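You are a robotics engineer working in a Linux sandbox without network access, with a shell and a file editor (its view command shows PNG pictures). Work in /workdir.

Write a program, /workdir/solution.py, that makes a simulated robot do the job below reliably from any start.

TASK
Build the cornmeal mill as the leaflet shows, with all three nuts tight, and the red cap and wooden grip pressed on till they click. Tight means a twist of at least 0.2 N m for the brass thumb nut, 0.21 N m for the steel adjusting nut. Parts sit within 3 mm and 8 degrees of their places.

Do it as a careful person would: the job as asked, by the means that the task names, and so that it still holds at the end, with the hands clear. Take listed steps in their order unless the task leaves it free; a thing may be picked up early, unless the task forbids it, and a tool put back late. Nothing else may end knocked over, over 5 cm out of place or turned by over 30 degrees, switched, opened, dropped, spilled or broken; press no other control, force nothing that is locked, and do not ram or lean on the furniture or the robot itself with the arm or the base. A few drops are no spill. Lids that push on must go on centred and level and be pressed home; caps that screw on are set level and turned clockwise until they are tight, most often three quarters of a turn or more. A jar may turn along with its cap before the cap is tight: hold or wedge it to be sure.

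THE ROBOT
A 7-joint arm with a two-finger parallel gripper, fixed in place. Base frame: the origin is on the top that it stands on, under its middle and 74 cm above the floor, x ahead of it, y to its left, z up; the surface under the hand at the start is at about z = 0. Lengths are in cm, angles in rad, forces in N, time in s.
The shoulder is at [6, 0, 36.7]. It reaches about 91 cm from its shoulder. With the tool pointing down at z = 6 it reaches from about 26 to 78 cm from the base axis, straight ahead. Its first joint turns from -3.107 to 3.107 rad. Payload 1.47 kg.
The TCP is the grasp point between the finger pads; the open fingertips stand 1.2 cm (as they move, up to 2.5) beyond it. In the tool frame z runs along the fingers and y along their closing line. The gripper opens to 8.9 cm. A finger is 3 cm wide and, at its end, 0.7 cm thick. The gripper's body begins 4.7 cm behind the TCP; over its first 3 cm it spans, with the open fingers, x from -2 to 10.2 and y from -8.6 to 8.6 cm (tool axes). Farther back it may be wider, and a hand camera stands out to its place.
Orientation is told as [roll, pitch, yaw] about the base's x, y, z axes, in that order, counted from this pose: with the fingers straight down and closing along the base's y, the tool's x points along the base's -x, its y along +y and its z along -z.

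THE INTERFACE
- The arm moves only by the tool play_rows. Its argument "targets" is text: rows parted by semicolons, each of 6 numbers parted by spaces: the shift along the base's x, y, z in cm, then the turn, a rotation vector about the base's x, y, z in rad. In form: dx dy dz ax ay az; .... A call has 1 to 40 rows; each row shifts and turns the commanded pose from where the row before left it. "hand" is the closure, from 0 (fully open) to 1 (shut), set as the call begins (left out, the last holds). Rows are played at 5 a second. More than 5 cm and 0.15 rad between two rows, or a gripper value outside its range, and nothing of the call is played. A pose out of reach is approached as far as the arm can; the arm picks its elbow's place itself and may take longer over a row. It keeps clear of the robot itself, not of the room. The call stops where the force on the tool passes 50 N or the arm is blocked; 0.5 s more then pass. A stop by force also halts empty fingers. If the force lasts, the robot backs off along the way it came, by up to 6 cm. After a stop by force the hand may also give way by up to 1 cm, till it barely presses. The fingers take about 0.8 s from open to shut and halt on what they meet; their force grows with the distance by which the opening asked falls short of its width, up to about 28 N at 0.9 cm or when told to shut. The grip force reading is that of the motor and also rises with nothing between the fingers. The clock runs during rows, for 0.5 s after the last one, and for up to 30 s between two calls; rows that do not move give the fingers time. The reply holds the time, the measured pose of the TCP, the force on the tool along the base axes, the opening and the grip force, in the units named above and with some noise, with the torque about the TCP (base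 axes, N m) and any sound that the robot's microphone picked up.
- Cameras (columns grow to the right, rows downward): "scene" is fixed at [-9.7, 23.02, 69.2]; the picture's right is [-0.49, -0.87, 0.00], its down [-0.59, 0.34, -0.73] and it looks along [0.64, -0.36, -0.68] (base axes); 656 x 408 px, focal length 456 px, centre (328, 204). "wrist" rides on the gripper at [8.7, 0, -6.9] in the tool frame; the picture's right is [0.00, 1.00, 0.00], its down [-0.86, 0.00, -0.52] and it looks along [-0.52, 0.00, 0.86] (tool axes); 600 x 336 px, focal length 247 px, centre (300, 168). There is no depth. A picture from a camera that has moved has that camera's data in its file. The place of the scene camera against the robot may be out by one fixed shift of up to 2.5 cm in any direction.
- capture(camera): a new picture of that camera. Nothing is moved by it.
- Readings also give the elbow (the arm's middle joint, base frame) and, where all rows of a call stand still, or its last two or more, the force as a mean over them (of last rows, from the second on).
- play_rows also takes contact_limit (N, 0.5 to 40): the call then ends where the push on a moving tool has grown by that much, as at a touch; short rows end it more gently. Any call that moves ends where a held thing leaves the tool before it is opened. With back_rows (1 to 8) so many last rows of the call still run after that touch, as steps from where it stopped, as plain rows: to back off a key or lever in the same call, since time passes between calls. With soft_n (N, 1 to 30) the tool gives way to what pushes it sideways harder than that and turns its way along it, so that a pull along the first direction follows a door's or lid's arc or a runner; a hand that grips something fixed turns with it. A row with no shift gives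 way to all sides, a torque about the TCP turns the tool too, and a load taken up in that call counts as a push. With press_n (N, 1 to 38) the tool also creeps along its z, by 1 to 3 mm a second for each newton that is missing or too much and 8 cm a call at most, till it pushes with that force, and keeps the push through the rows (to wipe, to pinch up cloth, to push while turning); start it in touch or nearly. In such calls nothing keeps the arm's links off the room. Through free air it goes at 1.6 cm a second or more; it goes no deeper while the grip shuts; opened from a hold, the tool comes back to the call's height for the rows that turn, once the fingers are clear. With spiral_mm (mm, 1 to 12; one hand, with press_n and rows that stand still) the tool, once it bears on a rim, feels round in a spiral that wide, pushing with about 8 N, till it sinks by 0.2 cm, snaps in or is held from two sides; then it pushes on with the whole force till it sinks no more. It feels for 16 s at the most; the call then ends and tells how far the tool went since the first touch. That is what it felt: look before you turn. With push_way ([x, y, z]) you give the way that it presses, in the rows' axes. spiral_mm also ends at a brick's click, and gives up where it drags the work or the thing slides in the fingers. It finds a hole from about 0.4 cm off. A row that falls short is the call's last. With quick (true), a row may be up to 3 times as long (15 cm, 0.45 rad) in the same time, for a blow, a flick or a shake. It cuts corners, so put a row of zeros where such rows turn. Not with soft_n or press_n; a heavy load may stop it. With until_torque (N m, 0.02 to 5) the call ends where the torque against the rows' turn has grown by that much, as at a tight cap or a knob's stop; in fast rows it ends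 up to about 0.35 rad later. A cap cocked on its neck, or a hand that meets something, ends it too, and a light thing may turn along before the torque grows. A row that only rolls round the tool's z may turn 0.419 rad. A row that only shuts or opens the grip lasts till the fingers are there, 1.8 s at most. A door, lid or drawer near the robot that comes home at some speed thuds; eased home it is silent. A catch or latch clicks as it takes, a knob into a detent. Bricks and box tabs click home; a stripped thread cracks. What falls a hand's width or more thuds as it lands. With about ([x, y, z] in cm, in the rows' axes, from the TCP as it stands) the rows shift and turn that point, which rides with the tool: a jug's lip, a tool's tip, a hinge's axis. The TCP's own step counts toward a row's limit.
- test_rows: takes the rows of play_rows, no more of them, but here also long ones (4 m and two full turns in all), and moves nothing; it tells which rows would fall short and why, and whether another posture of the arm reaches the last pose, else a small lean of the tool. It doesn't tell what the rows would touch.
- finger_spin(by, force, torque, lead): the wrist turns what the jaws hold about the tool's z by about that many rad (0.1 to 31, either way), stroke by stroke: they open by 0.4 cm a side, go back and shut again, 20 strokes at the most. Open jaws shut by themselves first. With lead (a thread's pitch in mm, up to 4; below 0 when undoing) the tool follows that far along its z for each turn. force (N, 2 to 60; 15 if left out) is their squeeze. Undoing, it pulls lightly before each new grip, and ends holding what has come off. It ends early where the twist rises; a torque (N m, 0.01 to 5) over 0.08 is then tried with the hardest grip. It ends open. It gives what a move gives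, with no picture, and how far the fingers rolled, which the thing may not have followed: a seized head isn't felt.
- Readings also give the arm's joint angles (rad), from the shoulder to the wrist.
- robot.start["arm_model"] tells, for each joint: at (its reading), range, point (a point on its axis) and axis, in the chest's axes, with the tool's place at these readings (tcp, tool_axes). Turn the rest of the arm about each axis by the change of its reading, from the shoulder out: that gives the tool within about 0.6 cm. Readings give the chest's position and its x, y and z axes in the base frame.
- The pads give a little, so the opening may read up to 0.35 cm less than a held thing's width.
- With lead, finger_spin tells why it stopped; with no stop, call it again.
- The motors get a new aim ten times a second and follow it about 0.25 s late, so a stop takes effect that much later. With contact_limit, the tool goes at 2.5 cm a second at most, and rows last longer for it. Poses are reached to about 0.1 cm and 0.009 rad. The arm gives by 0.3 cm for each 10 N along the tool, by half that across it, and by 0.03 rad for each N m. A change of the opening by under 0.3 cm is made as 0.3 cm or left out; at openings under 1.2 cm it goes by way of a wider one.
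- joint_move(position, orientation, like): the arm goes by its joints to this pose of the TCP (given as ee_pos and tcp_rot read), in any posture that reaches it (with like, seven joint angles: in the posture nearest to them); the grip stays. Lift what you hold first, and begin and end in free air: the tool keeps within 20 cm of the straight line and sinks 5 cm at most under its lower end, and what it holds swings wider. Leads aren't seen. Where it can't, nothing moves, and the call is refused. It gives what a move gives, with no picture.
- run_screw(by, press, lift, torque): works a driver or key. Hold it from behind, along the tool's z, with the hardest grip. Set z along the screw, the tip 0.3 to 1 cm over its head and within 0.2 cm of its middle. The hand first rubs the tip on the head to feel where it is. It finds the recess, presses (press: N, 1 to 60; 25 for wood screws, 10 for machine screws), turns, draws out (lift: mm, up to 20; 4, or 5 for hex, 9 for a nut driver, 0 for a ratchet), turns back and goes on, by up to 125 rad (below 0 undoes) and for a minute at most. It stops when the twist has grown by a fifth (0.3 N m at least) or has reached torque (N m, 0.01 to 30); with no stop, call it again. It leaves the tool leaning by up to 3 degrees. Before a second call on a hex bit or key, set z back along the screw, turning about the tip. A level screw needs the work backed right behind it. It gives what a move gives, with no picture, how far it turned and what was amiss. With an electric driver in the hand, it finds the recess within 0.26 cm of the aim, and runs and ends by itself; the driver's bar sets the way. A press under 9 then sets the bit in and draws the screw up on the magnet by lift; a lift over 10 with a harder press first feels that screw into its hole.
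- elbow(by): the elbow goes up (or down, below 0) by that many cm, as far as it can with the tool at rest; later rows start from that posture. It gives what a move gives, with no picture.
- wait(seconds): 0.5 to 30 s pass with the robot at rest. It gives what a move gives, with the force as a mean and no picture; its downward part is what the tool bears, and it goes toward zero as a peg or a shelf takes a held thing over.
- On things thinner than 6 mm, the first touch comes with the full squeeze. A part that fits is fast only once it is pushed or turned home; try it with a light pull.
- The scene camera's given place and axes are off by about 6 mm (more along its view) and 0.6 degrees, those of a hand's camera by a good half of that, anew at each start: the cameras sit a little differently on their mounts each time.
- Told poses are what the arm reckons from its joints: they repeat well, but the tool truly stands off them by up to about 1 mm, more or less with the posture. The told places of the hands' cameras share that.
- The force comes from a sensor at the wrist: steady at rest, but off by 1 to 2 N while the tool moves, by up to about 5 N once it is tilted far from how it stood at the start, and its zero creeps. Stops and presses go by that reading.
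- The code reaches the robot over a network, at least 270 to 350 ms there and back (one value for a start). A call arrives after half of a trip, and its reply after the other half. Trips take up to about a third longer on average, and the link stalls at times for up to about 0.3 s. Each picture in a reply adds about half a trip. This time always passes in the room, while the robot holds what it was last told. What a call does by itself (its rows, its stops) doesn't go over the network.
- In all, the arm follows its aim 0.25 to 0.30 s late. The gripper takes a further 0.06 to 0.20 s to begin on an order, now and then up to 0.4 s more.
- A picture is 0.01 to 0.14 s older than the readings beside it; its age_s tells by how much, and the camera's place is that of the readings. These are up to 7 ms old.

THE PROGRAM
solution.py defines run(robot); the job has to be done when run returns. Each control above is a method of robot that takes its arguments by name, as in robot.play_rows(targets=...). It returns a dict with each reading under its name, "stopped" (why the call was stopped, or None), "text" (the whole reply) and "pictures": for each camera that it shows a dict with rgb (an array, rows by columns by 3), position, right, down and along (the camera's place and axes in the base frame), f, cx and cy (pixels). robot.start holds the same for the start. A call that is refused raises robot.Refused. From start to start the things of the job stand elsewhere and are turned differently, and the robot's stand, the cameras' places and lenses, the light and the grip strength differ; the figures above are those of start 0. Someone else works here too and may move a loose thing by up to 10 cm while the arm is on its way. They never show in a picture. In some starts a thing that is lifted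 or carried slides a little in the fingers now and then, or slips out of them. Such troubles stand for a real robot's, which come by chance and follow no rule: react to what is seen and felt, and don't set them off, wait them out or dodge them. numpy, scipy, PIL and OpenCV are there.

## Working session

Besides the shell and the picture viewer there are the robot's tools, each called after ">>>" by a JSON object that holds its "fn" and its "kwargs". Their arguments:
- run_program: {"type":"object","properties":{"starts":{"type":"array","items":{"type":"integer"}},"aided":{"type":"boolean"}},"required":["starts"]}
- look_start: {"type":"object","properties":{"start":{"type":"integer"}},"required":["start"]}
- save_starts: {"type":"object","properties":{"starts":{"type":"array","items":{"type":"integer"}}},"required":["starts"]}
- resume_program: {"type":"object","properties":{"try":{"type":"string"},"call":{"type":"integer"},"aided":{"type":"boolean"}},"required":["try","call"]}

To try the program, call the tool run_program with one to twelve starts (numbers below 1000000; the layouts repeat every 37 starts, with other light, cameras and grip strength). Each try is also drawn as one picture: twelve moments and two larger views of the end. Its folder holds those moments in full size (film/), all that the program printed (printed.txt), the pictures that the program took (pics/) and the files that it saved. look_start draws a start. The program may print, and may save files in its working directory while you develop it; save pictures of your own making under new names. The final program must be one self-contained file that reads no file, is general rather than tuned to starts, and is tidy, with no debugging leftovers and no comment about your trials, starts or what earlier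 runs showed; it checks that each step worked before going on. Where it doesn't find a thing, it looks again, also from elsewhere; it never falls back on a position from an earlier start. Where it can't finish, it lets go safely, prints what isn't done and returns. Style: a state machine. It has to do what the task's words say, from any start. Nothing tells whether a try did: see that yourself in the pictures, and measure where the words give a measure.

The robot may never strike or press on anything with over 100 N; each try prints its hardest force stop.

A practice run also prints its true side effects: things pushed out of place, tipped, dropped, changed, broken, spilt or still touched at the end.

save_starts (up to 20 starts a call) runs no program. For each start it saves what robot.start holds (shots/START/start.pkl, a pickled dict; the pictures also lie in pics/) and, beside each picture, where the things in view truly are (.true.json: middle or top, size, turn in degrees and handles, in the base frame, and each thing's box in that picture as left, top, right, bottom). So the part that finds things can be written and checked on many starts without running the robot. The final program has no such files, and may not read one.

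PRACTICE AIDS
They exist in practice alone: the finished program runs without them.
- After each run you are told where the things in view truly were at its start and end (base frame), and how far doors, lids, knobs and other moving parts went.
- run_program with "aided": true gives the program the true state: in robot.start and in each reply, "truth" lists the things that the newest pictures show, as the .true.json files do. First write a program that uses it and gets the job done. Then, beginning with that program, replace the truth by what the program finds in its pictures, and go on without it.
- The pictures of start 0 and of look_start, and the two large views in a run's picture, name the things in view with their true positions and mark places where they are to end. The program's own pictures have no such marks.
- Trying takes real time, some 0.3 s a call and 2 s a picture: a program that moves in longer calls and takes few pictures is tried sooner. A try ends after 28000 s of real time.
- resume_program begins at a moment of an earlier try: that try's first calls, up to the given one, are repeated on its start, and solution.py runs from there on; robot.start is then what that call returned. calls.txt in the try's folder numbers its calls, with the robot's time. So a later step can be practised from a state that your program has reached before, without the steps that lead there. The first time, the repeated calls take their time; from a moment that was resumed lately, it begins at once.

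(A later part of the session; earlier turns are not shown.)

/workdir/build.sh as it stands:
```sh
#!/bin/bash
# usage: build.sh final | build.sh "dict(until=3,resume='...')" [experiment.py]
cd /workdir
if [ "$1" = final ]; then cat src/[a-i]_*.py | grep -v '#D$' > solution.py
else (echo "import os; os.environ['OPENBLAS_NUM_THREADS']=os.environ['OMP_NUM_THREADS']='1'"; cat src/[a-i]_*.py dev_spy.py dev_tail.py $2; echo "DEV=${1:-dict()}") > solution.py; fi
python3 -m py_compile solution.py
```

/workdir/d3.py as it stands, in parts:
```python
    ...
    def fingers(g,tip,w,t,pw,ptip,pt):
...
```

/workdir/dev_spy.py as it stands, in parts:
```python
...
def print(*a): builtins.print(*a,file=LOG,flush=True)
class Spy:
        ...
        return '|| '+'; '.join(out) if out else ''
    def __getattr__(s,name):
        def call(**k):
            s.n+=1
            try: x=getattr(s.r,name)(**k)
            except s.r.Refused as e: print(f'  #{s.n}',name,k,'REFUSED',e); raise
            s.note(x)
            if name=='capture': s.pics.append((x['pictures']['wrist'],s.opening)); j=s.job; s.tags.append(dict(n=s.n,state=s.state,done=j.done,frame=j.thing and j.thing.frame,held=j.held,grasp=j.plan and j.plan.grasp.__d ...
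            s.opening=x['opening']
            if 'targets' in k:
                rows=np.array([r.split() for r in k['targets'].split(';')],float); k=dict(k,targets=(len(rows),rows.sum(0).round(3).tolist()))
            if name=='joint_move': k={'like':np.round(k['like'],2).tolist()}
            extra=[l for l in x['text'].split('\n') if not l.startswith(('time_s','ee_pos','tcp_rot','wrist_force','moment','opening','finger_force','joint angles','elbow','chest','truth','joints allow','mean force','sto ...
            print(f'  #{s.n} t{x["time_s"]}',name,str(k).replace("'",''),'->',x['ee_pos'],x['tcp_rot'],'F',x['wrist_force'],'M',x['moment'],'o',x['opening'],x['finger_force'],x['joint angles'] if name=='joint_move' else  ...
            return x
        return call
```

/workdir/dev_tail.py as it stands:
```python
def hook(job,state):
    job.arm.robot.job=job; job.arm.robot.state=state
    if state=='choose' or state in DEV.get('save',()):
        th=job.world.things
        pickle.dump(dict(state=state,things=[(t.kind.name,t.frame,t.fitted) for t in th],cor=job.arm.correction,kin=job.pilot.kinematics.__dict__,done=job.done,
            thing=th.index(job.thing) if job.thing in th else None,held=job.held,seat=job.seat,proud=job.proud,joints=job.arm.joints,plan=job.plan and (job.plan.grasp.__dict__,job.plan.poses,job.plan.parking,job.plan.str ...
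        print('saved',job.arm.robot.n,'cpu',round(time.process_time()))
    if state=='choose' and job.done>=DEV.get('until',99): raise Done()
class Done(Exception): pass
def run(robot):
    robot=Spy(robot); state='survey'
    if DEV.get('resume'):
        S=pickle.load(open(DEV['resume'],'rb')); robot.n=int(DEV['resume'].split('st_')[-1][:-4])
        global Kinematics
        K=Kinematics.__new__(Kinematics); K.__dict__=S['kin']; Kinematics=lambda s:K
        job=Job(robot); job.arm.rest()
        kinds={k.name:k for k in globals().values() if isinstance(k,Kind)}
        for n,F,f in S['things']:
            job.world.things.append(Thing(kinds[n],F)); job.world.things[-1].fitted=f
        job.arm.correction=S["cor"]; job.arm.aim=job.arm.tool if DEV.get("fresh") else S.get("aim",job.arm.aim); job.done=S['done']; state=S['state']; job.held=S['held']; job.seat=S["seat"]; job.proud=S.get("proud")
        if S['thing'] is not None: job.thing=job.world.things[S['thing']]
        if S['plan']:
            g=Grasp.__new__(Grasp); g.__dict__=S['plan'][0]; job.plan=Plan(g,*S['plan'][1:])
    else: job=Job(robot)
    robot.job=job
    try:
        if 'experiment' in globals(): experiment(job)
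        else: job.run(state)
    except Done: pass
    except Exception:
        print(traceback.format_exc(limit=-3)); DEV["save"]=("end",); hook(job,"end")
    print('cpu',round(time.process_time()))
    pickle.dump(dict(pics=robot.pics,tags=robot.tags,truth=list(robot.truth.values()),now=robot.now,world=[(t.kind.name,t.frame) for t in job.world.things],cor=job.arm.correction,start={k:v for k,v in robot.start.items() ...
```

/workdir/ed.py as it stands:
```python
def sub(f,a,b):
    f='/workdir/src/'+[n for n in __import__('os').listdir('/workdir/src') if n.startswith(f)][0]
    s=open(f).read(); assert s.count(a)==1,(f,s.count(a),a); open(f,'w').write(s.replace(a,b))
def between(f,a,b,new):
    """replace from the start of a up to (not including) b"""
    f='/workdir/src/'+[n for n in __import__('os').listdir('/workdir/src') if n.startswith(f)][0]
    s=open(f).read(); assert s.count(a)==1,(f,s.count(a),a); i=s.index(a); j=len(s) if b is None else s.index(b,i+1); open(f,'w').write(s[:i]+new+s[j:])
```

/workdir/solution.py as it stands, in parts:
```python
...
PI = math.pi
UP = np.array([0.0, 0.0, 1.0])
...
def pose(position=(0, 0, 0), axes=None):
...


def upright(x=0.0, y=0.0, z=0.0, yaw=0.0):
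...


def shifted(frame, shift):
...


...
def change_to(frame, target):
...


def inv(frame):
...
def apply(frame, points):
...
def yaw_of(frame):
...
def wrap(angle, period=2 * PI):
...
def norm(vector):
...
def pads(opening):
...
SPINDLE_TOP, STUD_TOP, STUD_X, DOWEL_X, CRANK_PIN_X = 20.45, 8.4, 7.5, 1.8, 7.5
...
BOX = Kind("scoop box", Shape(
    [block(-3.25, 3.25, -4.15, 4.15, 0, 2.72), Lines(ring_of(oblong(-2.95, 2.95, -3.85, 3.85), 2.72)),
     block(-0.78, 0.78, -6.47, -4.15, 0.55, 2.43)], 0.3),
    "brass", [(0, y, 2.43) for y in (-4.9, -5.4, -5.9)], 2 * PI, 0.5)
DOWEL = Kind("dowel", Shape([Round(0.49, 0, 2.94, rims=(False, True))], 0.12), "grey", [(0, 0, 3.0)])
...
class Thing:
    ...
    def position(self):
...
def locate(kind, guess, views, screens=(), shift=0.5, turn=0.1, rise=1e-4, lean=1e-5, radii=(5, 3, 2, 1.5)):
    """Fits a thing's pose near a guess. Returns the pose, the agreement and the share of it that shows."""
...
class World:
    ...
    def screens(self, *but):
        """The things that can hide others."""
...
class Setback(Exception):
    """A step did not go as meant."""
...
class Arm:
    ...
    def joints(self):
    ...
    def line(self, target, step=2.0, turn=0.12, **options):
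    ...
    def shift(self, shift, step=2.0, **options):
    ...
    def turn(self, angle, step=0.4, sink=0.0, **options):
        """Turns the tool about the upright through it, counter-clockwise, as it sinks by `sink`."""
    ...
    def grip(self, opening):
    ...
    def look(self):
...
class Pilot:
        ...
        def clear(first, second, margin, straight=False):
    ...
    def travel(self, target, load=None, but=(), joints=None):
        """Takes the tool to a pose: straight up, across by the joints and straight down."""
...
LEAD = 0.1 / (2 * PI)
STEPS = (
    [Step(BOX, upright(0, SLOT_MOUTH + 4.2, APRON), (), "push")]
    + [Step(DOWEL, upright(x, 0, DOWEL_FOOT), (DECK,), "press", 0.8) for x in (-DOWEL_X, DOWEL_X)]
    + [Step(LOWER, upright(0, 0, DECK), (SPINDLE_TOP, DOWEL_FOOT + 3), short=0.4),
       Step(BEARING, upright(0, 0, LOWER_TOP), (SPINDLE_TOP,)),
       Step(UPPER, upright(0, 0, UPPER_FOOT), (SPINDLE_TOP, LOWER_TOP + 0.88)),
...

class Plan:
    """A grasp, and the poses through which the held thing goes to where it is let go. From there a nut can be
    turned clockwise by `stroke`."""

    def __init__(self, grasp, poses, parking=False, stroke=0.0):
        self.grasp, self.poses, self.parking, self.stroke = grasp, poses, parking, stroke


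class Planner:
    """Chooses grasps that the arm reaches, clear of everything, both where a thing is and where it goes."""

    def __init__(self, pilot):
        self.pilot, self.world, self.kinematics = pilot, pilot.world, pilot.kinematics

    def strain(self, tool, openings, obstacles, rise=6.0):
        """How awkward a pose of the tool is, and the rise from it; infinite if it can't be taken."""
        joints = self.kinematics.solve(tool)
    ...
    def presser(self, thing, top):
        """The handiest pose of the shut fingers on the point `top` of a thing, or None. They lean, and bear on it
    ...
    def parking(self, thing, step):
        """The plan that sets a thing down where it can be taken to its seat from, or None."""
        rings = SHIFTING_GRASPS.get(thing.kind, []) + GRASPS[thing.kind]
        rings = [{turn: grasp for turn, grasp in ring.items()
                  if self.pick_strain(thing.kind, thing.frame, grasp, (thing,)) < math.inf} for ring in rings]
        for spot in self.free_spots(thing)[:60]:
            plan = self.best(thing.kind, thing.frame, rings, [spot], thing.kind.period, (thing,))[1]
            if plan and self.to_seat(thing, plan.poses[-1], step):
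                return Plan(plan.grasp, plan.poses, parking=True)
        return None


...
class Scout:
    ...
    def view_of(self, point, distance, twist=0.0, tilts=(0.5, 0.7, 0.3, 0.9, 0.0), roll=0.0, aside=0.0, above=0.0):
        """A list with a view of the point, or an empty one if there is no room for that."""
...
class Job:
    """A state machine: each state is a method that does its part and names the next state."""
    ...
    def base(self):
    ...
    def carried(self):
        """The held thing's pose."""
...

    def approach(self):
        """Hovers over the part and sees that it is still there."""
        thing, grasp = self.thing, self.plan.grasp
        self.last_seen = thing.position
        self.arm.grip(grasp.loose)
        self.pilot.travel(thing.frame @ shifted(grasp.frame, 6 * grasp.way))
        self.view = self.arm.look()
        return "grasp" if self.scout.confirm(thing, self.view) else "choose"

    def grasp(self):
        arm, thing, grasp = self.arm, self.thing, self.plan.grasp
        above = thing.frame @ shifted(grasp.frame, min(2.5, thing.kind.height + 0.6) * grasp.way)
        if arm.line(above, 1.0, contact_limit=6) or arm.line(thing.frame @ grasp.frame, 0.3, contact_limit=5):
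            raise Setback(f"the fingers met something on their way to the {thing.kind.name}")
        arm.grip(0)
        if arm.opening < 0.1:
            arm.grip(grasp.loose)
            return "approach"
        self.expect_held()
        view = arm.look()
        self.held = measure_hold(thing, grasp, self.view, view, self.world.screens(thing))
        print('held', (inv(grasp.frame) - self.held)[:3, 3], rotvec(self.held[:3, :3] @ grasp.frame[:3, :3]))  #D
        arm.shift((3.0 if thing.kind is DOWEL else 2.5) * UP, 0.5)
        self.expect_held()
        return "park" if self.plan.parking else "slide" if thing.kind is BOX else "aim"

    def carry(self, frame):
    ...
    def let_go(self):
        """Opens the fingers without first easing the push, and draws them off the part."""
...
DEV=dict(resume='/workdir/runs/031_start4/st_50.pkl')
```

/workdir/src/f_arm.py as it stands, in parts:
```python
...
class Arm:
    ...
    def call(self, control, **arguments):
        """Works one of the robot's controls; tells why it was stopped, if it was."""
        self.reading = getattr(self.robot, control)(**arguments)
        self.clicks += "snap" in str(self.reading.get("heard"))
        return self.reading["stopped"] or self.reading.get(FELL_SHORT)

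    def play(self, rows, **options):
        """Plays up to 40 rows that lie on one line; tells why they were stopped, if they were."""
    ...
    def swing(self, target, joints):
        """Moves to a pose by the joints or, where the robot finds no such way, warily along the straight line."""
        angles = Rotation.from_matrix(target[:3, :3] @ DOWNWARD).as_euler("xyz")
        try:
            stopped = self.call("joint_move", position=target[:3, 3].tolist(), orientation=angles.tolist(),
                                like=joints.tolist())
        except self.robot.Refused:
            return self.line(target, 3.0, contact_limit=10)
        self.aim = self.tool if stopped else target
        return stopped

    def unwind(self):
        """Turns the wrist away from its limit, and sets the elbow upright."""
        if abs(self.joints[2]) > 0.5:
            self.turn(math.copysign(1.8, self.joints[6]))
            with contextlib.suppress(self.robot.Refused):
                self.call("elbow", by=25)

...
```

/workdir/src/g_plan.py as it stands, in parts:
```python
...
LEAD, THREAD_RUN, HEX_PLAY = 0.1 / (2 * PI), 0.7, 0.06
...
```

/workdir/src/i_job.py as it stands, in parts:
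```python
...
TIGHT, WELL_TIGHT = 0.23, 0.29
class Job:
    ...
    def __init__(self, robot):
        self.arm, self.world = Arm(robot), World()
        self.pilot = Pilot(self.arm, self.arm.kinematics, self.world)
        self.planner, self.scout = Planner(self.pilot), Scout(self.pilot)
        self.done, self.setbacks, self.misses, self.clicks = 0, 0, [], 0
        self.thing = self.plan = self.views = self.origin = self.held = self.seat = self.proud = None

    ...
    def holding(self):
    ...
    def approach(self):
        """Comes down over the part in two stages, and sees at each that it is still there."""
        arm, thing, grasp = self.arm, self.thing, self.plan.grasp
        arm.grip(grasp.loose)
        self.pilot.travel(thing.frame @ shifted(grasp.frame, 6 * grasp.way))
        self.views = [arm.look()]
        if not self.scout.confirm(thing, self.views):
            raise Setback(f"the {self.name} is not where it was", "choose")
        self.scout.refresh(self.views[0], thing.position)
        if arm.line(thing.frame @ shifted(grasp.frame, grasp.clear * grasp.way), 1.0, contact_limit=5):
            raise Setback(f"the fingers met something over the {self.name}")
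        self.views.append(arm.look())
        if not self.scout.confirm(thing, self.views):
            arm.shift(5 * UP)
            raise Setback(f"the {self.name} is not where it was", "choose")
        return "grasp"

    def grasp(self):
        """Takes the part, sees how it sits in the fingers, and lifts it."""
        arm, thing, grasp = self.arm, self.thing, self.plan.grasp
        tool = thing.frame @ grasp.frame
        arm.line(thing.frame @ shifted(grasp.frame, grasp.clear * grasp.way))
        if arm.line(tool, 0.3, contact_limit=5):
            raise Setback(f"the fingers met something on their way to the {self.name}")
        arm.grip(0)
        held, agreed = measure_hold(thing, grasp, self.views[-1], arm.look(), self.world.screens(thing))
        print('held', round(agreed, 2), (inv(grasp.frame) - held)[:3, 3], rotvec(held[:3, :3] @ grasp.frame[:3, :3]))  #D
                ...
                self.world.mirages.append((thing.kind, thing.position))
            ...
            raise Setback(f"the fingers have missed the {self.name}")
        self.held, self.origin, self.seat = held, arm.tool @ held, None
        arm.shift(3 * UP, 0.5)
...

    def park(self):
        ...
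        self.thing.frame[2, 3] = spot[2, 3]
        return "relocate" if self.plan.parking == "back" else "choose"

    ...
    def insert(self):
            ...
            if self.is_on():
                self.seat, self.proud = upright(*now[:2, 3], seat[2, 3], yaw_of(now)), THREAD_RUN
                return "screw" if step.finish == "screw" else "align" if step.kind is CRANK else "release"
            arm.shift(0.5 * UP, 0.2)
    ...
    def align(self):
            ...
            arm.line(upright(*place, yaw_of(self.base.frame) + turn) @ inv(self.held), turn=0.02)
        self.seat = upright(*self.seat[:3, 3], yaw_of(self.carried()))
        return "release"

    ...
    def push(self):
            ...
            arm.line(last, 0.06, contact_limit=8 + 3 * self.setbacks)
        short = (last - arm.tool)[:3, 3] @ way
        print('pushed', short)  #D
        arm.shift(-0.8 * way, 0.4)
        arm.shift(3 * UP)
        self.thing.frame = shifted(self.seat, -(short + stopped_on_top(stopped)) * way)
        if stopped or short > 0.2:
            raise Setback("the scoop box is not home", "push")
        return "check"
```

```bash
cd /workdir && export OMP_NUM_THREADS=1 OPENBLAS_NUM_THREADS=1; cat > e1.py <<'EOF'
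exec(open('ed.py').read())
between('i','''        short = (last - arm.tool)''',None,'''        short = (last - arm.tool)[:3, 3] @ way
        print('pushed', short)  #D
        arm.shift(3 * UP if stopped else 0.3 * UP - 0.8 * way, 0.4)
        self.thing.frame = shifted(self.seat, -(short + 1.0 if stopped else short) * way)
        if stopped or short > 0.2:
            raise Setback("the scoop box is not home")
        return "check"

    # making it fast

    def regrip(self):
        """Takes the nut anew at the start of a stroke. Returns the twist that is read with open fingers."""
        arm, grasp = self.arm, self.plan.grasp
        start = upright(*self.seat[:3, 3] + self.proud * UP, yaw_of(self.plan.poses[-1])) @ grasp.frame
        arm.grip(grasp.loose)
        if self.held is None:
            self.pilot.travel(shifted(start, 2.5 * UP))
            arm.line(start, 0.3, contact_limit=5)
        arm.turn((yaw_of(start) - yaw_of(arm.aim) + 1.0) % (2 * PI) - 1.0)
        arm.line(start)
        idle, self.held = arm.twist, inv(grasp.frame)
        arm.grip(0)
        if not self.holding():
            arm.grip(grasp.loose)
            self.give_up_part(self.seat)
            raise Setback(f"the {self.name} is not on its thread")
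        return idle

    def screw(self):
        """Runs the nut down, stroke by stroke, till it turns stiffly."""
        stroke = self.plan.stroke
        while self.proud > -0.35:
            self.regrip()
            if self.arm.turn(-stroke, 0.4 if self.proud > 0.25 else 0.12, LEAD * stroke, until_torque=0.14):
                return "tighten"
            self.proud -= LEAD * stroke
        self.proud = THREAD_RUN
        raise Setback(f"the {self.name} does not take the thread")

    def tighten(self):
        """Turns the nut in small steps till two readings of the twist are well over what counts as tight."""
        arm, twists = self.arm, [0.0]
        for _ in range(3):
            idle = self.regrip()
            for _ in range(int(min(1.3, self.plan.stroke) / 0.04)):
                arm.turn(-0.04)
                twists = sorted(twists + [arm.twist - idle])
                if twists[-2] > WELL_TIGHT:
                    break
            print('twists', np.round(twists[-5:], 2), self.proud)  #D
            if not 0.12 < twists[-2] <= WELL_TIGHT:
                break
        if twists[-2] <= 0.12:
            self.proud -= LEAD
            return "screw"
        self.let_go()
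        if twists[-2] < TIGHT:
            raise Setback(f"the {self.name} is not tight", "tighten")
        return "advance"

    def press(self):
        """Presses the part home with shut fingers: a dowel to the bottom of its hole, the others till they click."""
        arm, thing, kind = self.arm, self.thing, self.step.kind
        tool = self.planner.presser(thing, self.seat[:3, 3] + kind.height * UP)
        if tool is None:
            raise Setback(f"there is no room to press the {self.name}", "finish")
        proud = max(0.0, thing.position[2] - self.seat[2, 3])
        self.pilot.travel(shifted(tool, (proud + 2.0) * UP))
        arm.grip(0)
        idle = arm.force
        touched = (arm.line(shifted(tool, (proud + 0.4) * UP), 0.4, contact_limit=4)
                   or arm.line(shifted(tool, -0.5 * UP), 0.06, contact_limit=4))
        if touched and (kind is DOWEL or arm.clicks == self.clicks):
            arm.press(tool, min(46, 42 + 2 * self.setbacks), tool[2, 3] - 0.5, idle)
        proud = arm.tool[2, 3] - tool[2, 3]
        print('pressed', arm.clicks - self.clicks, arm.tool[:3, 3] - tool[:3, 3], arm.force)  #D
        arm.line(shifted(tool, proud * UP), 0.3)
        arm.shift(2 * UP)
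        if not touched:
            self.give_up_part(self.seat)
            raise Setback(f"the {self.name} is not on its seat")
        if proud > 0.3 or kind is not DOWEL and arm.clicks == self.clicks and self.setbacks < 3:
            raise Setback(f"the {self.name} is not home")
        return "advance"

    def check(self):
        """Sees that the part sits where it belongs; in doubt, from other sides too."""
        thing, arm = self.thing, self.arm
        guess = upright(*self.seat[:3, 3], yaw_of(thing.frame))
        arm.shift(np.clip(SPINDLE_TOP + 5.5 - arm.tool[2, 3], 0, 6) * UP)
        views, twists = [arm.look()], [0.0, 1.3, -1.3]
        while True:
            frame, agreed, _ = locate(thing.kind, guess, views, self.world.screens(thing), 0.3, 0.1, 0.2, 0.03)
            off = change_to(guess, frame)
            print('check', round(agreed, 2), off, round(wrap(yaw_of(frame) - yaw_of(self.base.frame)), 3))  #D
            if agreed > 0.3 and norm(off[:2]) < 0.27 and abs(off[2]) < 0.5:
                thing.frame = upright(*guess[:3, 3], yaw_of(frame))
                return "advance"
            if not twists:
                break
            views += self.scout.view_of(apply(guess, thing.kind.shape.middle), 22, twists.pop(0), (0.0, 0.3, 0.6))
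        if thing.kind is BOX and agreed > 0.3:
            thing.frame = shifted(guess, off[:3])
            raise Setback("the scoop box is not home")
        self.give_up_part(guess)
        raise Setback(f"the {self.name} is not on its seat")

    def advance(self):
        thing = self.thing
        thing.frame, thing.fitted = upright(*self.seat[:3, 3], yaw_of(thing.frame)), True
        self.done, self.setbacks, self.misses, self.planner.shunned = self.done + 1, 0, [], []
        self.origin = self.seat = None
        return "choose" if self.done < len(STEPS) else "finish"

    # when something has gone wrong

    def give_up_part(self, frame):
        """Forgets the part at hand, so that it will be looked for round about a pose."""
        self.world.things.remove(self.thing)
        self.origin, self.held, self.seat = upright(*frame[:2, 3]), None, None

    def recover(self):
        """Gets the hand clear. A part that is still in the fingers is tried again and then put back; one that has
        fallen is looked for; one that is on its guide is made fast."""
        arm, step = self.arm, self.step
        if self.held is not None:
            frame = self.carried()
            guided = (self.seat is not None and norm((frame - self.seat)[:2, 3]) < 0.6
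                      and frame[2, 3] < (step.gates + (0,))[0] - 0.2)
            rise = step.gates[0] + 1.5 - frame[2, 3] if guided else 2.0
            if self.holding() and not (arm.shift(rise * UP, 0.5, contact_limit=8) and guided) and self.holding():
                self.seat, self.tries = None, self.tries + 1
                if self.tries % 2:
                    return "park" if self.plan.then else "slide" if step.kind is BOX else "aim"
                self.planner.shunned.append(self.origin @ self.plan.grasp.frame)
                self.plan = Plan(self.plan.grasp, [self.origin], "relocate")
                return "park"
            if guided:
                self.let_go()
                self.thing.frame, self.proud = shifted(self.seat, step.short * UP), THREAD_RUN
            else:
                self.give_up_part(frame)
        arm.shift(np.clip(14 - arm.tool[2, 3], 3, 8) * UP, 1.0, contact_limit=8)
        return "choose" if self.seat is None else step.finish

    def finish(self):
        """Sets down what is held, takes the hand clear, and tells what is not done."""
        arm = self.arm
        if self.held is not None and self.holding():
            if self.seat is None:
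                with contextlib.suppress(Setback):
                    self.carry(shifted(self.origin, 3 * UP))
                arm.shift(-self.carried()[2, 3] * UP, 0.5, contact_limit=4)
            self.let_go()
        arm.shift(max(0.0, 33 - arm.tool[2, 3]) * UP, 1.0, contact_limit=8)
        missing = ", ".join(step.kind.name for step in STEPS[self.done:])
        print(f"Not done: {missing}." if missing else "The mill is built.")
        return "stop"


def run(robot):
    Job(robot).run()
''')
sub('i','self.done, self.setbacks, self.misses, self.clicks = 0, 0, [], 0','self.done, self.setbacks, self.tries, self.clicks, self.misses = 0, 0, 0, 0, []')
sub('i','self.held, self.origin, self.seat = held, arm.tool @ held, None','self.held, self.origin, self.seat, self.tries = held, arm.tool @ held, None, 0')
sub('i','return "park" if self.plan.parking else "slide" if thing.kind is BOX else "aim"','return "park" if self.plan.then else "slide" if thing.kind is BOX else "aim"')
sub('i','return "relocate" if self.plan.parking == "back" else "choose"','''return self.plan.then

    def relocate(self):
        self.scout.relocate()
        return "choose"''')
sub('i','''                self.seat, self.proud = upright(*now[:2, 3], seat[2, 3], yaw_of(now)), THREAD_RUN
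''','''                self.proud = THREAD_RUN
''')
sub('i','''        self.seat = upright(*self.seat[:3, 3], yaw_of(self.carried()))
''','')
sub('i','''        if arm.line(thing.frame @ shifted(grasp.frame, grasp.clear * grasp.way), 1.0, contact_limit=5):''','''        if arm.line(self.just_over(), 1.0, contact_limit=5):''')
sub('i','''        tool = thing.frame @ grasp.frame
        arm.line(thing.frame @ shifted(grasp.frame, grasp.clear * grasp.way))
        if arm.line(tool, 0.3, contact_limit=5):''','''        if arm.line(self.just_over()) or arm.line(thing.frame @ grasp.frame, 0.3, contact_limit=5):''')
sub('i','''    def approach(self):''','''    def just_over(self):
        """The tool's pose on its way to the grasp at which the pads are just clear of the part."""
        thing, grasp = self.thing, self.plan.grasp
        overlap = thing.kind.height - apply(grasp.frame, pads(grasp.loose).skin)[:, 2].min()
        return thing.frame @ shifted(grasp.frame, np.clip(overlap + 0.5, 2, 4) * grasp.way)

    def approach(self):''')
between('g','class Plan:','class Planner','''class Plan:
    """A grasp, and the poses through which the held thing goes to where it is let go. If that is not its seat,
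    `then` names the state that follows. A nut can be turned clockwise by `stroke` from there."""

    def __init__(self, grasp, poses, then=None, stroke=0.0):
        self.grasp, self.poses, self.then, self.stroke = grasp, poses, then, stroke


''')
sub('g','Plan(plan.grasp, plan.poses, parking=True)','Plan(plan.grasp, plan.poses, "choose")')
sub('f','''        self.reading = getattr(self.robot, control)(**arguments)
''','''        try:
            self.reading = getattr(self.robot, control)(**arguments)
        except self.robot.Refused as refusal:
            return f"{REFUSED}: {refusal}"
''')
sub('f','EASY = ','REFUSED = "refused"\nEASY = ')
between('f','''        try:
            stopped = self.call("joint_move"''','        self.aim = self.tool if stopped else target','''        stopped = self.call("joint_move", position=target[:3, 3].tolist(), orientation=angles.tolist(),
                            like=joints.tolist())
        if stopped and stopped.startswith(REFUSED):
            return self.line(target, 3.0, contact_limit=10)
''')
sub('f','''            with contextlib.suppress(self.robot.Refused):
                self.call("elbow", by=25)''','''            self.call("elbow", by=25)''')
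sub('f','''tells why it was stopped, if it was."""
        try''','''tells why it was stopped or refused, if it was."""
        try''')
s=open('dev_tail.py').read()
s=s.replace('job.plan.parking','job.plan.then').replace("proud=job.proud,","proud=job.proud,origin=job.origin,").replace('job.proud=S.get("proud")','job.proud=S.get("proud"); job.origin=S.get("origin")')
s=s.replace("    if state=='choose' and job.done>=DEV.get('until',99): raise Done()","    if state=='choose' and job.done>=DEV.get('until',99) or state in DEV.get('halt',()): raise Done()\n    if state in('insert','release','screw','park') and job.held is not None: print('true hold',job.arm.robot.hold_error(job))")
open('dev_tail.py','w').write(s)
s=open('dev_spy.py').read()
s=s.replace("    def __getattr__","""    def hold_error(s,job):
        F=job.carried(); c=apply(F,job.thing.kind.shape.middle); t=min(s.now,key=lambda t:norm(t['centre']-c),default=None)
        return t and (t['name'],(t['centre']-c).round(2),t['tilt'])
    def __getattr__""")
open('dev_spy.py','w').write(s)
EOF
python3 e1.py; grep -n "FELL_SHORT" src/*.py; grep -o "out of reach.\{0,80\}" runs/02[3-6]*/log.txt | head -2; ./build.sh "dict(save=('insert','screw','press','aim','recover','seek'))"; python3 -m pyflakes solution.py 2>/dev/null | head
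```

```text
src/f_arm.py:6:FELL_SHORT = "out of reach, approached as far as the arm can"
src/f_arm.py:115:        return self.reading["stopped"] or self.reading.get(FELL_SHORT)
runs/024_start2/log.txt:out of reach, approached as far as the arm can: row 11 (row 11: the arm would meet the robot
runs/024_start2/log.txt:out of reach, approached as far as the arm can': "row 11 (row 11: the arm would meet the rob
```

>>> {"fn": "run_program", "kwargs": {"starts": [0,5,6,7], "aided": true}}

```text
start 0: the program ran to its end; ended at 170 s after 88 calls; force stops 0; side effects: none; picture: runs/033_start0/film.png
truly, at the start (base frame, cm): cornmeal mill base middle [55.3, -7.3, 10.3], turned -55.0 degrees; meal scoop box middle [36.2, 0.3, 1.8], turned -46.0 degrees; steel dowel middle [39.4, 24.1, 2.2], turned -46.0 degrees; steel dowel middle [42.9, 20.5, 2.2], turned -46.0 degrees; lower grinding burr middle [34.0, 18.2, 1.3], turned -46.0 degrees; bronze bearing middle [39.3, 12.8, 0.9], turned -46.0 degrees; upper grinding burr middle [48.2, 11.5, 4.7], turned -46.0 degrees; green burr housing middle [80.3, -18.0, 3.3], turned -45.0 degrees; cream hopper middle [78.3, -30.9, 2.5], turned -45.0 degrees; green crank middle [65.8, -34.1, 2.2], turned 146.0 degrees; black spacer middle [23.3, 8.4, 0.9], turned -46.0 degrees; brass thumb nut middle [28.3, 13.3, 1.3], turned -46.0 degrees; brass thumb nut middle [33.2, 8.3, 1.3], turned -46.0 degrees; steel adjusting nut middle [26.3, 2.4, 1.1], turned 155.0 degrees; red spindle cap middle [63.3, -25.8, 1.3], turned -45.0 degrees; wooden crank grip middle [69.3, -21.2, 2.8], turned -45.0 degrees
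truly, at the end (base frame, cm): cornmeal mill base middle [55.3, -7.3, 10.3], turned -55.0 degrees; meal scoop box middle [54.0, -8.4, 2.6], turned -55.0 degrees; steel dowel middle [39.4, 24.1, 2.2], turned -46.0 degrees; steel dowel middle [42.9, 20.5, 2.2], turned -46.0 degrees; lower grinding burr middle [34.0, 18.2, 1.3], turned -46.0 degrees; bronze bearing middle [39.3, 12.8, 0.9], turned -46.0 degrees; upper grinding burr middle [48.2, 11.5, 4.7], turned -46.0 degrees; green burr housing middle [80.3, -18.0, 3.3], turned -45.0 degrees; cream hopper middle [78.3, -30.9, 2.5], turned -45.0 degrees; green crank middle [65.8, -34.1, 2.2], turned 146.0 degrees; black spacer middle [23.3, 8.4, 0.9], turned -46.0 degrees; brass thumb nut middle [28.3, 13.3, 1.3], turned -46.0 degrees; brass thumb nut middle [33.2, 8.3, 1.3], turned -46.0 degrees; steel adjusting nut middle [26.3, 2.4, 1.1], turned 155.0 degrees; red spindle cap middle [63.3, -25.8, 1.3], turned -45.0 degrees; wooden crank grip middle [69.3, -21.2, 2.8], turned -45.0 degrees

start 5: the program ran to its end; ended at 177 s after 88 calls; force stops 0; side effects: none; picture: runs/033_start5/film.png
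truly, at the start (base frame, cm): cornmeal mill base middle [48.4, 34.5, 10.3], turned 0.0 degrees; meal scoop box middle [30.8, 26.6, 1.8], turned 0.0 degrees; steel dowel middle [21.0, 45.5, 2.2], turned 0.0 degrees; lower grinding burr middle [16.5, 37.5, 1.3], turned 0.0 degrees; bronze bearing middle [24.0, 37.5, 0.9], turned 0.0 degrees; upper grinding burr middle [31.2, 43.0, 4.7], turned 0.0 degrees; green burr housing middle [76.4, 42.7, 3.3], turned -6.0 degrees; cream hopper middle [83.1, 31.5, 2.5], turned -6.0 degrees; green crank middle [79.1, 21.5, 2.2], turned -180.0 degrees; black spacer middle [21.0, 23.6, 0.9], turned -12.0 degrees; brass thumb nut middle [16.0, 30.0, 1.3], turned 0.0 degrees; brass thumb nut middle [23.0, 30.0, 1.3], turned 0.0 degrees; steel adjusting nut middle [25.9, 13.5, 0.7], turned 33.0 degrees; red spindle cap middle [68.3, 25.9, 1.3], turned -6.0 degrees; wooden crank grip middle [70.0, 33.3, 2.8], turned -6.0 degrees
truly, at the end (base frame, cm): cornmeal mill base middle [48.4, 34.5, 10.3], turned 0.0 degrees; meal scoop box middle [48.5, 32.9, 2.6], turned 0.0 degrees; steel dowel middle [16.0, 45.5, 2.2], turned 0.0 degrees; steel dowel middle [21.0, 45.5, 2.2], turned 0.0 degrees; lower grinding burr middle [16.5, 37.5, 1.3], turned 0.0 degrees; bronze bearing middle [24.0, 37.5, 0.9], turned 0.0 degrees; upper grinding burr middle [31.2, 43.0, 4.7], turned 0.0 degrees; green burr housing middle [76.4, 42.7, 3.3], turned -6.0 degrees; cream hopper middle [83.1, 31.5, 2.5], turned -6.0 degrees; green crank middle [79.1, 21.5, 2.2], turned -180.0 degrees; black spacer middle [21.0, 23.6, 0.9], turned -12.0 degrees; brass thumb nut middle [16.0, 30.0, 1.3], turned 0.0 degrees; brass thumb nut middle [23.0, 30.0, 1.3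], turned 0.0 degrees; steel adjusting nut middle [25.9, 13.5, 0.7], turned 33.0 degrees; red spindle cap middle [68.3, 25.9, 1.3], turned -6.0 degrees; wooden crank grip middle [70.0, 33.3, 2.8], turned -6.0 degrees

start 6: the program ran to its end; ended at 178 s after 88 calls; force stops 0; side effects: none; picture: runs/033_start6/film.png
truly, at the start (base frame, cm): cornmeal mill base middle [54.7, -6.6, 10.3], turned -44.0 degrees; meal scoop box middle [36.1, 0.2, 1.8], turned -47.0 degrees; steel dowel middle [40.0, 23.9, 2.2], turned -47.0 degrees; steel dowel middle [43.4, 20.2, 2.2], turned -47.0 degrees; lower grinding burr middle [34.5, 18.1, 1.3], turned -47.0 degrees; bronze bearing middle [39.5, 12.6, 0.9], turned -47.0 degrees; upper grinding burr middle [48.4, 11.0, 4.7], turned -47.0 degrees; green burr housing middle [80.3, -18.0, 3.3], turned -45.0 degrees; cream hopper middle [78.3, -30.9, 2.5], turned -45.0 degrees; green crank middle [68.5, -36.2, 2.2], turned -45.0 degrees; black spacer middle [22.1, -4.7, 0.5], turned 135.0 degrees; brass thumb nut middle [28.6, 13.4, 1.3], turned -47.0 degrees; brass thumb nut middle [33.3, 8.2, 1.3], turned -47.0 degrees; steel adjusting nut middle [28.2, 3.5, 1.1], turned -47.0 degrees; red spindle cap middle [63.3, -25.8, 1.3], turned -45.0 degrees; wooden crank grip middle [69.3, -21.2, 2.8], turned -45.0 degrees
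truly, at the end (base frame, cm): cornmeal mill base middle [54.7, -6.6, 10.3], turned -44.0 degrees; meal scoop box middle [53.6, -7.9, 2.6], turned -44.0 degrees; steel dowel middle [40.0, 23.9, 2.2], turned -47.0 degrees; steel dowel middle [43.4, 20.2, 2.2], turned -47.0 degrees; lower grinding burr middle [34.5, 18.1, 1.3], turned -47.0 degrees; bronze bearing middle [39.5, 12.6, 0.9], turned -47.0 degrees; upper grinding burr middle [48.4, 11.0, 4.7], turned -47.0 degrees; green burr housing middle [80.3, -18.0, 3.3], turned -45.0 degrees; cream hopper middle [78.3, -30.9, 2.5], turned -45.0 degrees; green crank middle [68.5, -36.2, 2.2], turned -45.0 degrees; black spacer middle [22.1, -4.7, 0.5], turned 135.0 degrees; brass thumb nut middle [33.3, 8.2, 1.3], turned -47.0 degrees; steel adjusting nut middle [28.2, 3.5, 1.1], turned -47.0 degrees; red spindle cap middle [63.3, -25.8, 1.3], turned -45.0 degrees; wooden crank grip middle [69.3, -21.2, 2.8], turned -45.0 degrees; speckled enamel tray middle [36.9, 10.2, 0.8], turned -47.0 degrees

start 7: the program ran to its end; ended at 177 s after 88 calls; force stops 0; side effects: none; picture: runs/033_start7/film.png
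truly, at the start (base frame, cm): cornmeal mill base middle [58.0, -10.9, 10.3], turned -39.0 degrees; meal scoop box middle [37.1, -6.5, 1.8], turned -45.0 degrees; steel dowel middle [40.0, 17.3, 2.2], turned -45.0 degrees; steel dowel middle [43.5, 13.8, 2.2], turned -45.0 degrees; lower grinding burr middle [34.6, 11.3, 1.3], turned -45.0 degrees; bronze bearing middle [40.0, 6.0, 0.9], turned -45.0 degrees; upper grinding burr middle [48.9, 4.8, 4.7], turned -45.0 degrees; green burr housing middle [80.3, -25.1, 3.3], turned -45.0 degrees; cream hopper middle [78.3, -38.0, 2.5], turned -45.0 degrees; green crank middle [53.0, -52.3, 1.8], turned -1.0 degrees; black spacer middle [23.2, -13.2, 0.5], turned -117.0 degrees; brass thumb nut middle [29.0, 6.4, 1.3], turned -45.0 degrees; brass thumb nut middle [33.9, 1.4, 1.3], turned -45.0 degrees; steel adjusting nut middle [26.9, -2.9, 1.1], turned 106.0 degrees; red spindle cap middle [63.3, -32.9, 1.3], turned -45.0 degrees; wooden crank grip middle [69.3, -28.3, 2.8], turned -45.0 degrees
truly, at the end (base frame, cm): cornmeal mill base middle [58.0, -10.9, 10.3], turned -39.0 degrees; meal scoop box middle [57.0, -12.3, 2.6], turned -39.0 degrees; steel dowel middle [40.0, 17.3, 2.2], turned -45.0 degrees; steel dowel middle [43.5, 13.8, 2.2], turned -45.0 degrees; lower grinding burr middle [34.6, 11.3, 1.3], turned -45.0 degrees; bronze bearing middle [40.0, 6.0, 0.9], turned -45.0 degrees; upper grinding burr middle [48.9, 4.8, 4.7], turned -45.0 degrees; green burr housing middle [80.3, -25.1, 3.3], turned -45.0 degrees; cream hopper middle [78.3, -38.0, 2.5], turned -45.0 degrees; green crank middle [53.0, -52.3, 1.8], turned -1.0 degrees; black spacer middle [23.2, -13.2, 0.5], turned -117.0 degrees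; brass thumb nut middle [29.0, 6.4, 1.3], turned -45.0 degrees; brass thumb nut middle [33.9, 1.4, 1.3], turned -45.0 degrees; steel adjusting nut middle [26.9, -2.9, 1.1], turned 106.0 degrees; red spindle cap middle [63.3, -32.9, 1.3], turned -45.0 degrees; wooden crank grip middle [69.3, -28.3, 2.8], turned -45.0 degrees
```

```bash
cd /workdir; ./lg.sh 033_start0 | tail -30; cat build.sh; cat lg.sh; wc -l src/*.py
```

```text
== grasp scoop box
held 0.66 [ 0.047  0.    -0.021] [0. 0. 0.]
== slide scoop box
track 0.62 0.63 [-0.008 -0.036 -0.008]
base 0.82 [-0.017  0.046 -0.007] [ 0.    -0.    -0.001]
== release scoop box
true hold ('meal scoop box', array([ 0.09, -0.01,  0.09]), 0)
== push scoop box
pushed -0.06698235342533156
== check scoop box
check 0.67 [ 0.068  0.004  0.028  0.005 -0.001  0.015] 0.015
== advance scoop box
== choose dowel
saved 87 cpu 28
choose: the dowel can't be reached
== seek dowel
saved 87 cpu 30
Traceback (most recent call last):
  File "solution.py", line 1532, in run
    state = getattr(self, state)()
  File "solution.py", line 1647, in seek
    if not self.scout.seek(self.step.kind, None if self.origin is None else self.origin[:3, 3]):
           ~~~~~~~~~~~~~~~^^^^^^^^^^^^^^^^^^^^^^^^^^^^^^^^^^^^^^^^^^^^^^^^^^^^^^^^^^^^^^^^^^^^^
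  File "solution.py", line 1448, in seek
    views += self.view_of(*spot, above=5) if spot not in OVERVIEWS + SIDE_VIEWS else [self.view_from(*spot)]
                                             ^^^^^^^^^^^^^^^^^^^^^^^^^^^^^^^^^^
ValueError: The truth value of an array with more than one element is ambiguous. Use a.any() or a.all()

saved 88 cpu 30
cpu 30
#!/bin/bash
# usage: build.sh final | build.sh "dict(until=3,resume='...')" [experiment.py]
cd /workdir
if [ "$1" = final ]; then cat src/[a-i]_*.py | grep -v '#D$' > solution.py
else (echo "import os; os.environ['OPENBLAS_NUM_THREADS']=os.environ['OMP_NUM_THREADS']='1'"; cat src/[a-i]_*.py dev_spy.py dev_tail.py $2; echo "DEV=${1:-dict()}") > solution.py; fi
python3 -m py_compile solution.py
#!/bin/bash
# lg.sh run [from-pattern] : log without the call lines;  lg.sh run a b : calls a..b
f=/workdir/runs/$1/log.txt
if [ -z "$2" ]; then grep -v '^  #' $f | cut -c1-${W:-200}; else awk -v a=$2 -v b=$3 '/^  #/{n=substr($1,2)+0} n>=a&&n<=b' $f | sed 's/play_rows //; s/targets: //; s/\b0\.0\b/0/g; s/, / /g; s/contact_limit/cl/; s/ \(-\?\)0\./ \1./g; s/ 0 0 0\]/]/g' | cut -c1-${W:-260}; fi
    73 src/a_head.py
   153 src/b_solids.py
   174 src/c_models.py
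   317 src/d_vision.py
    93 src/e_world.py
   303 src/f_arm.py
   256 src/g_plan.py
   140 src/h_scout.py
   468 src/i_job.py
  1977 total
```

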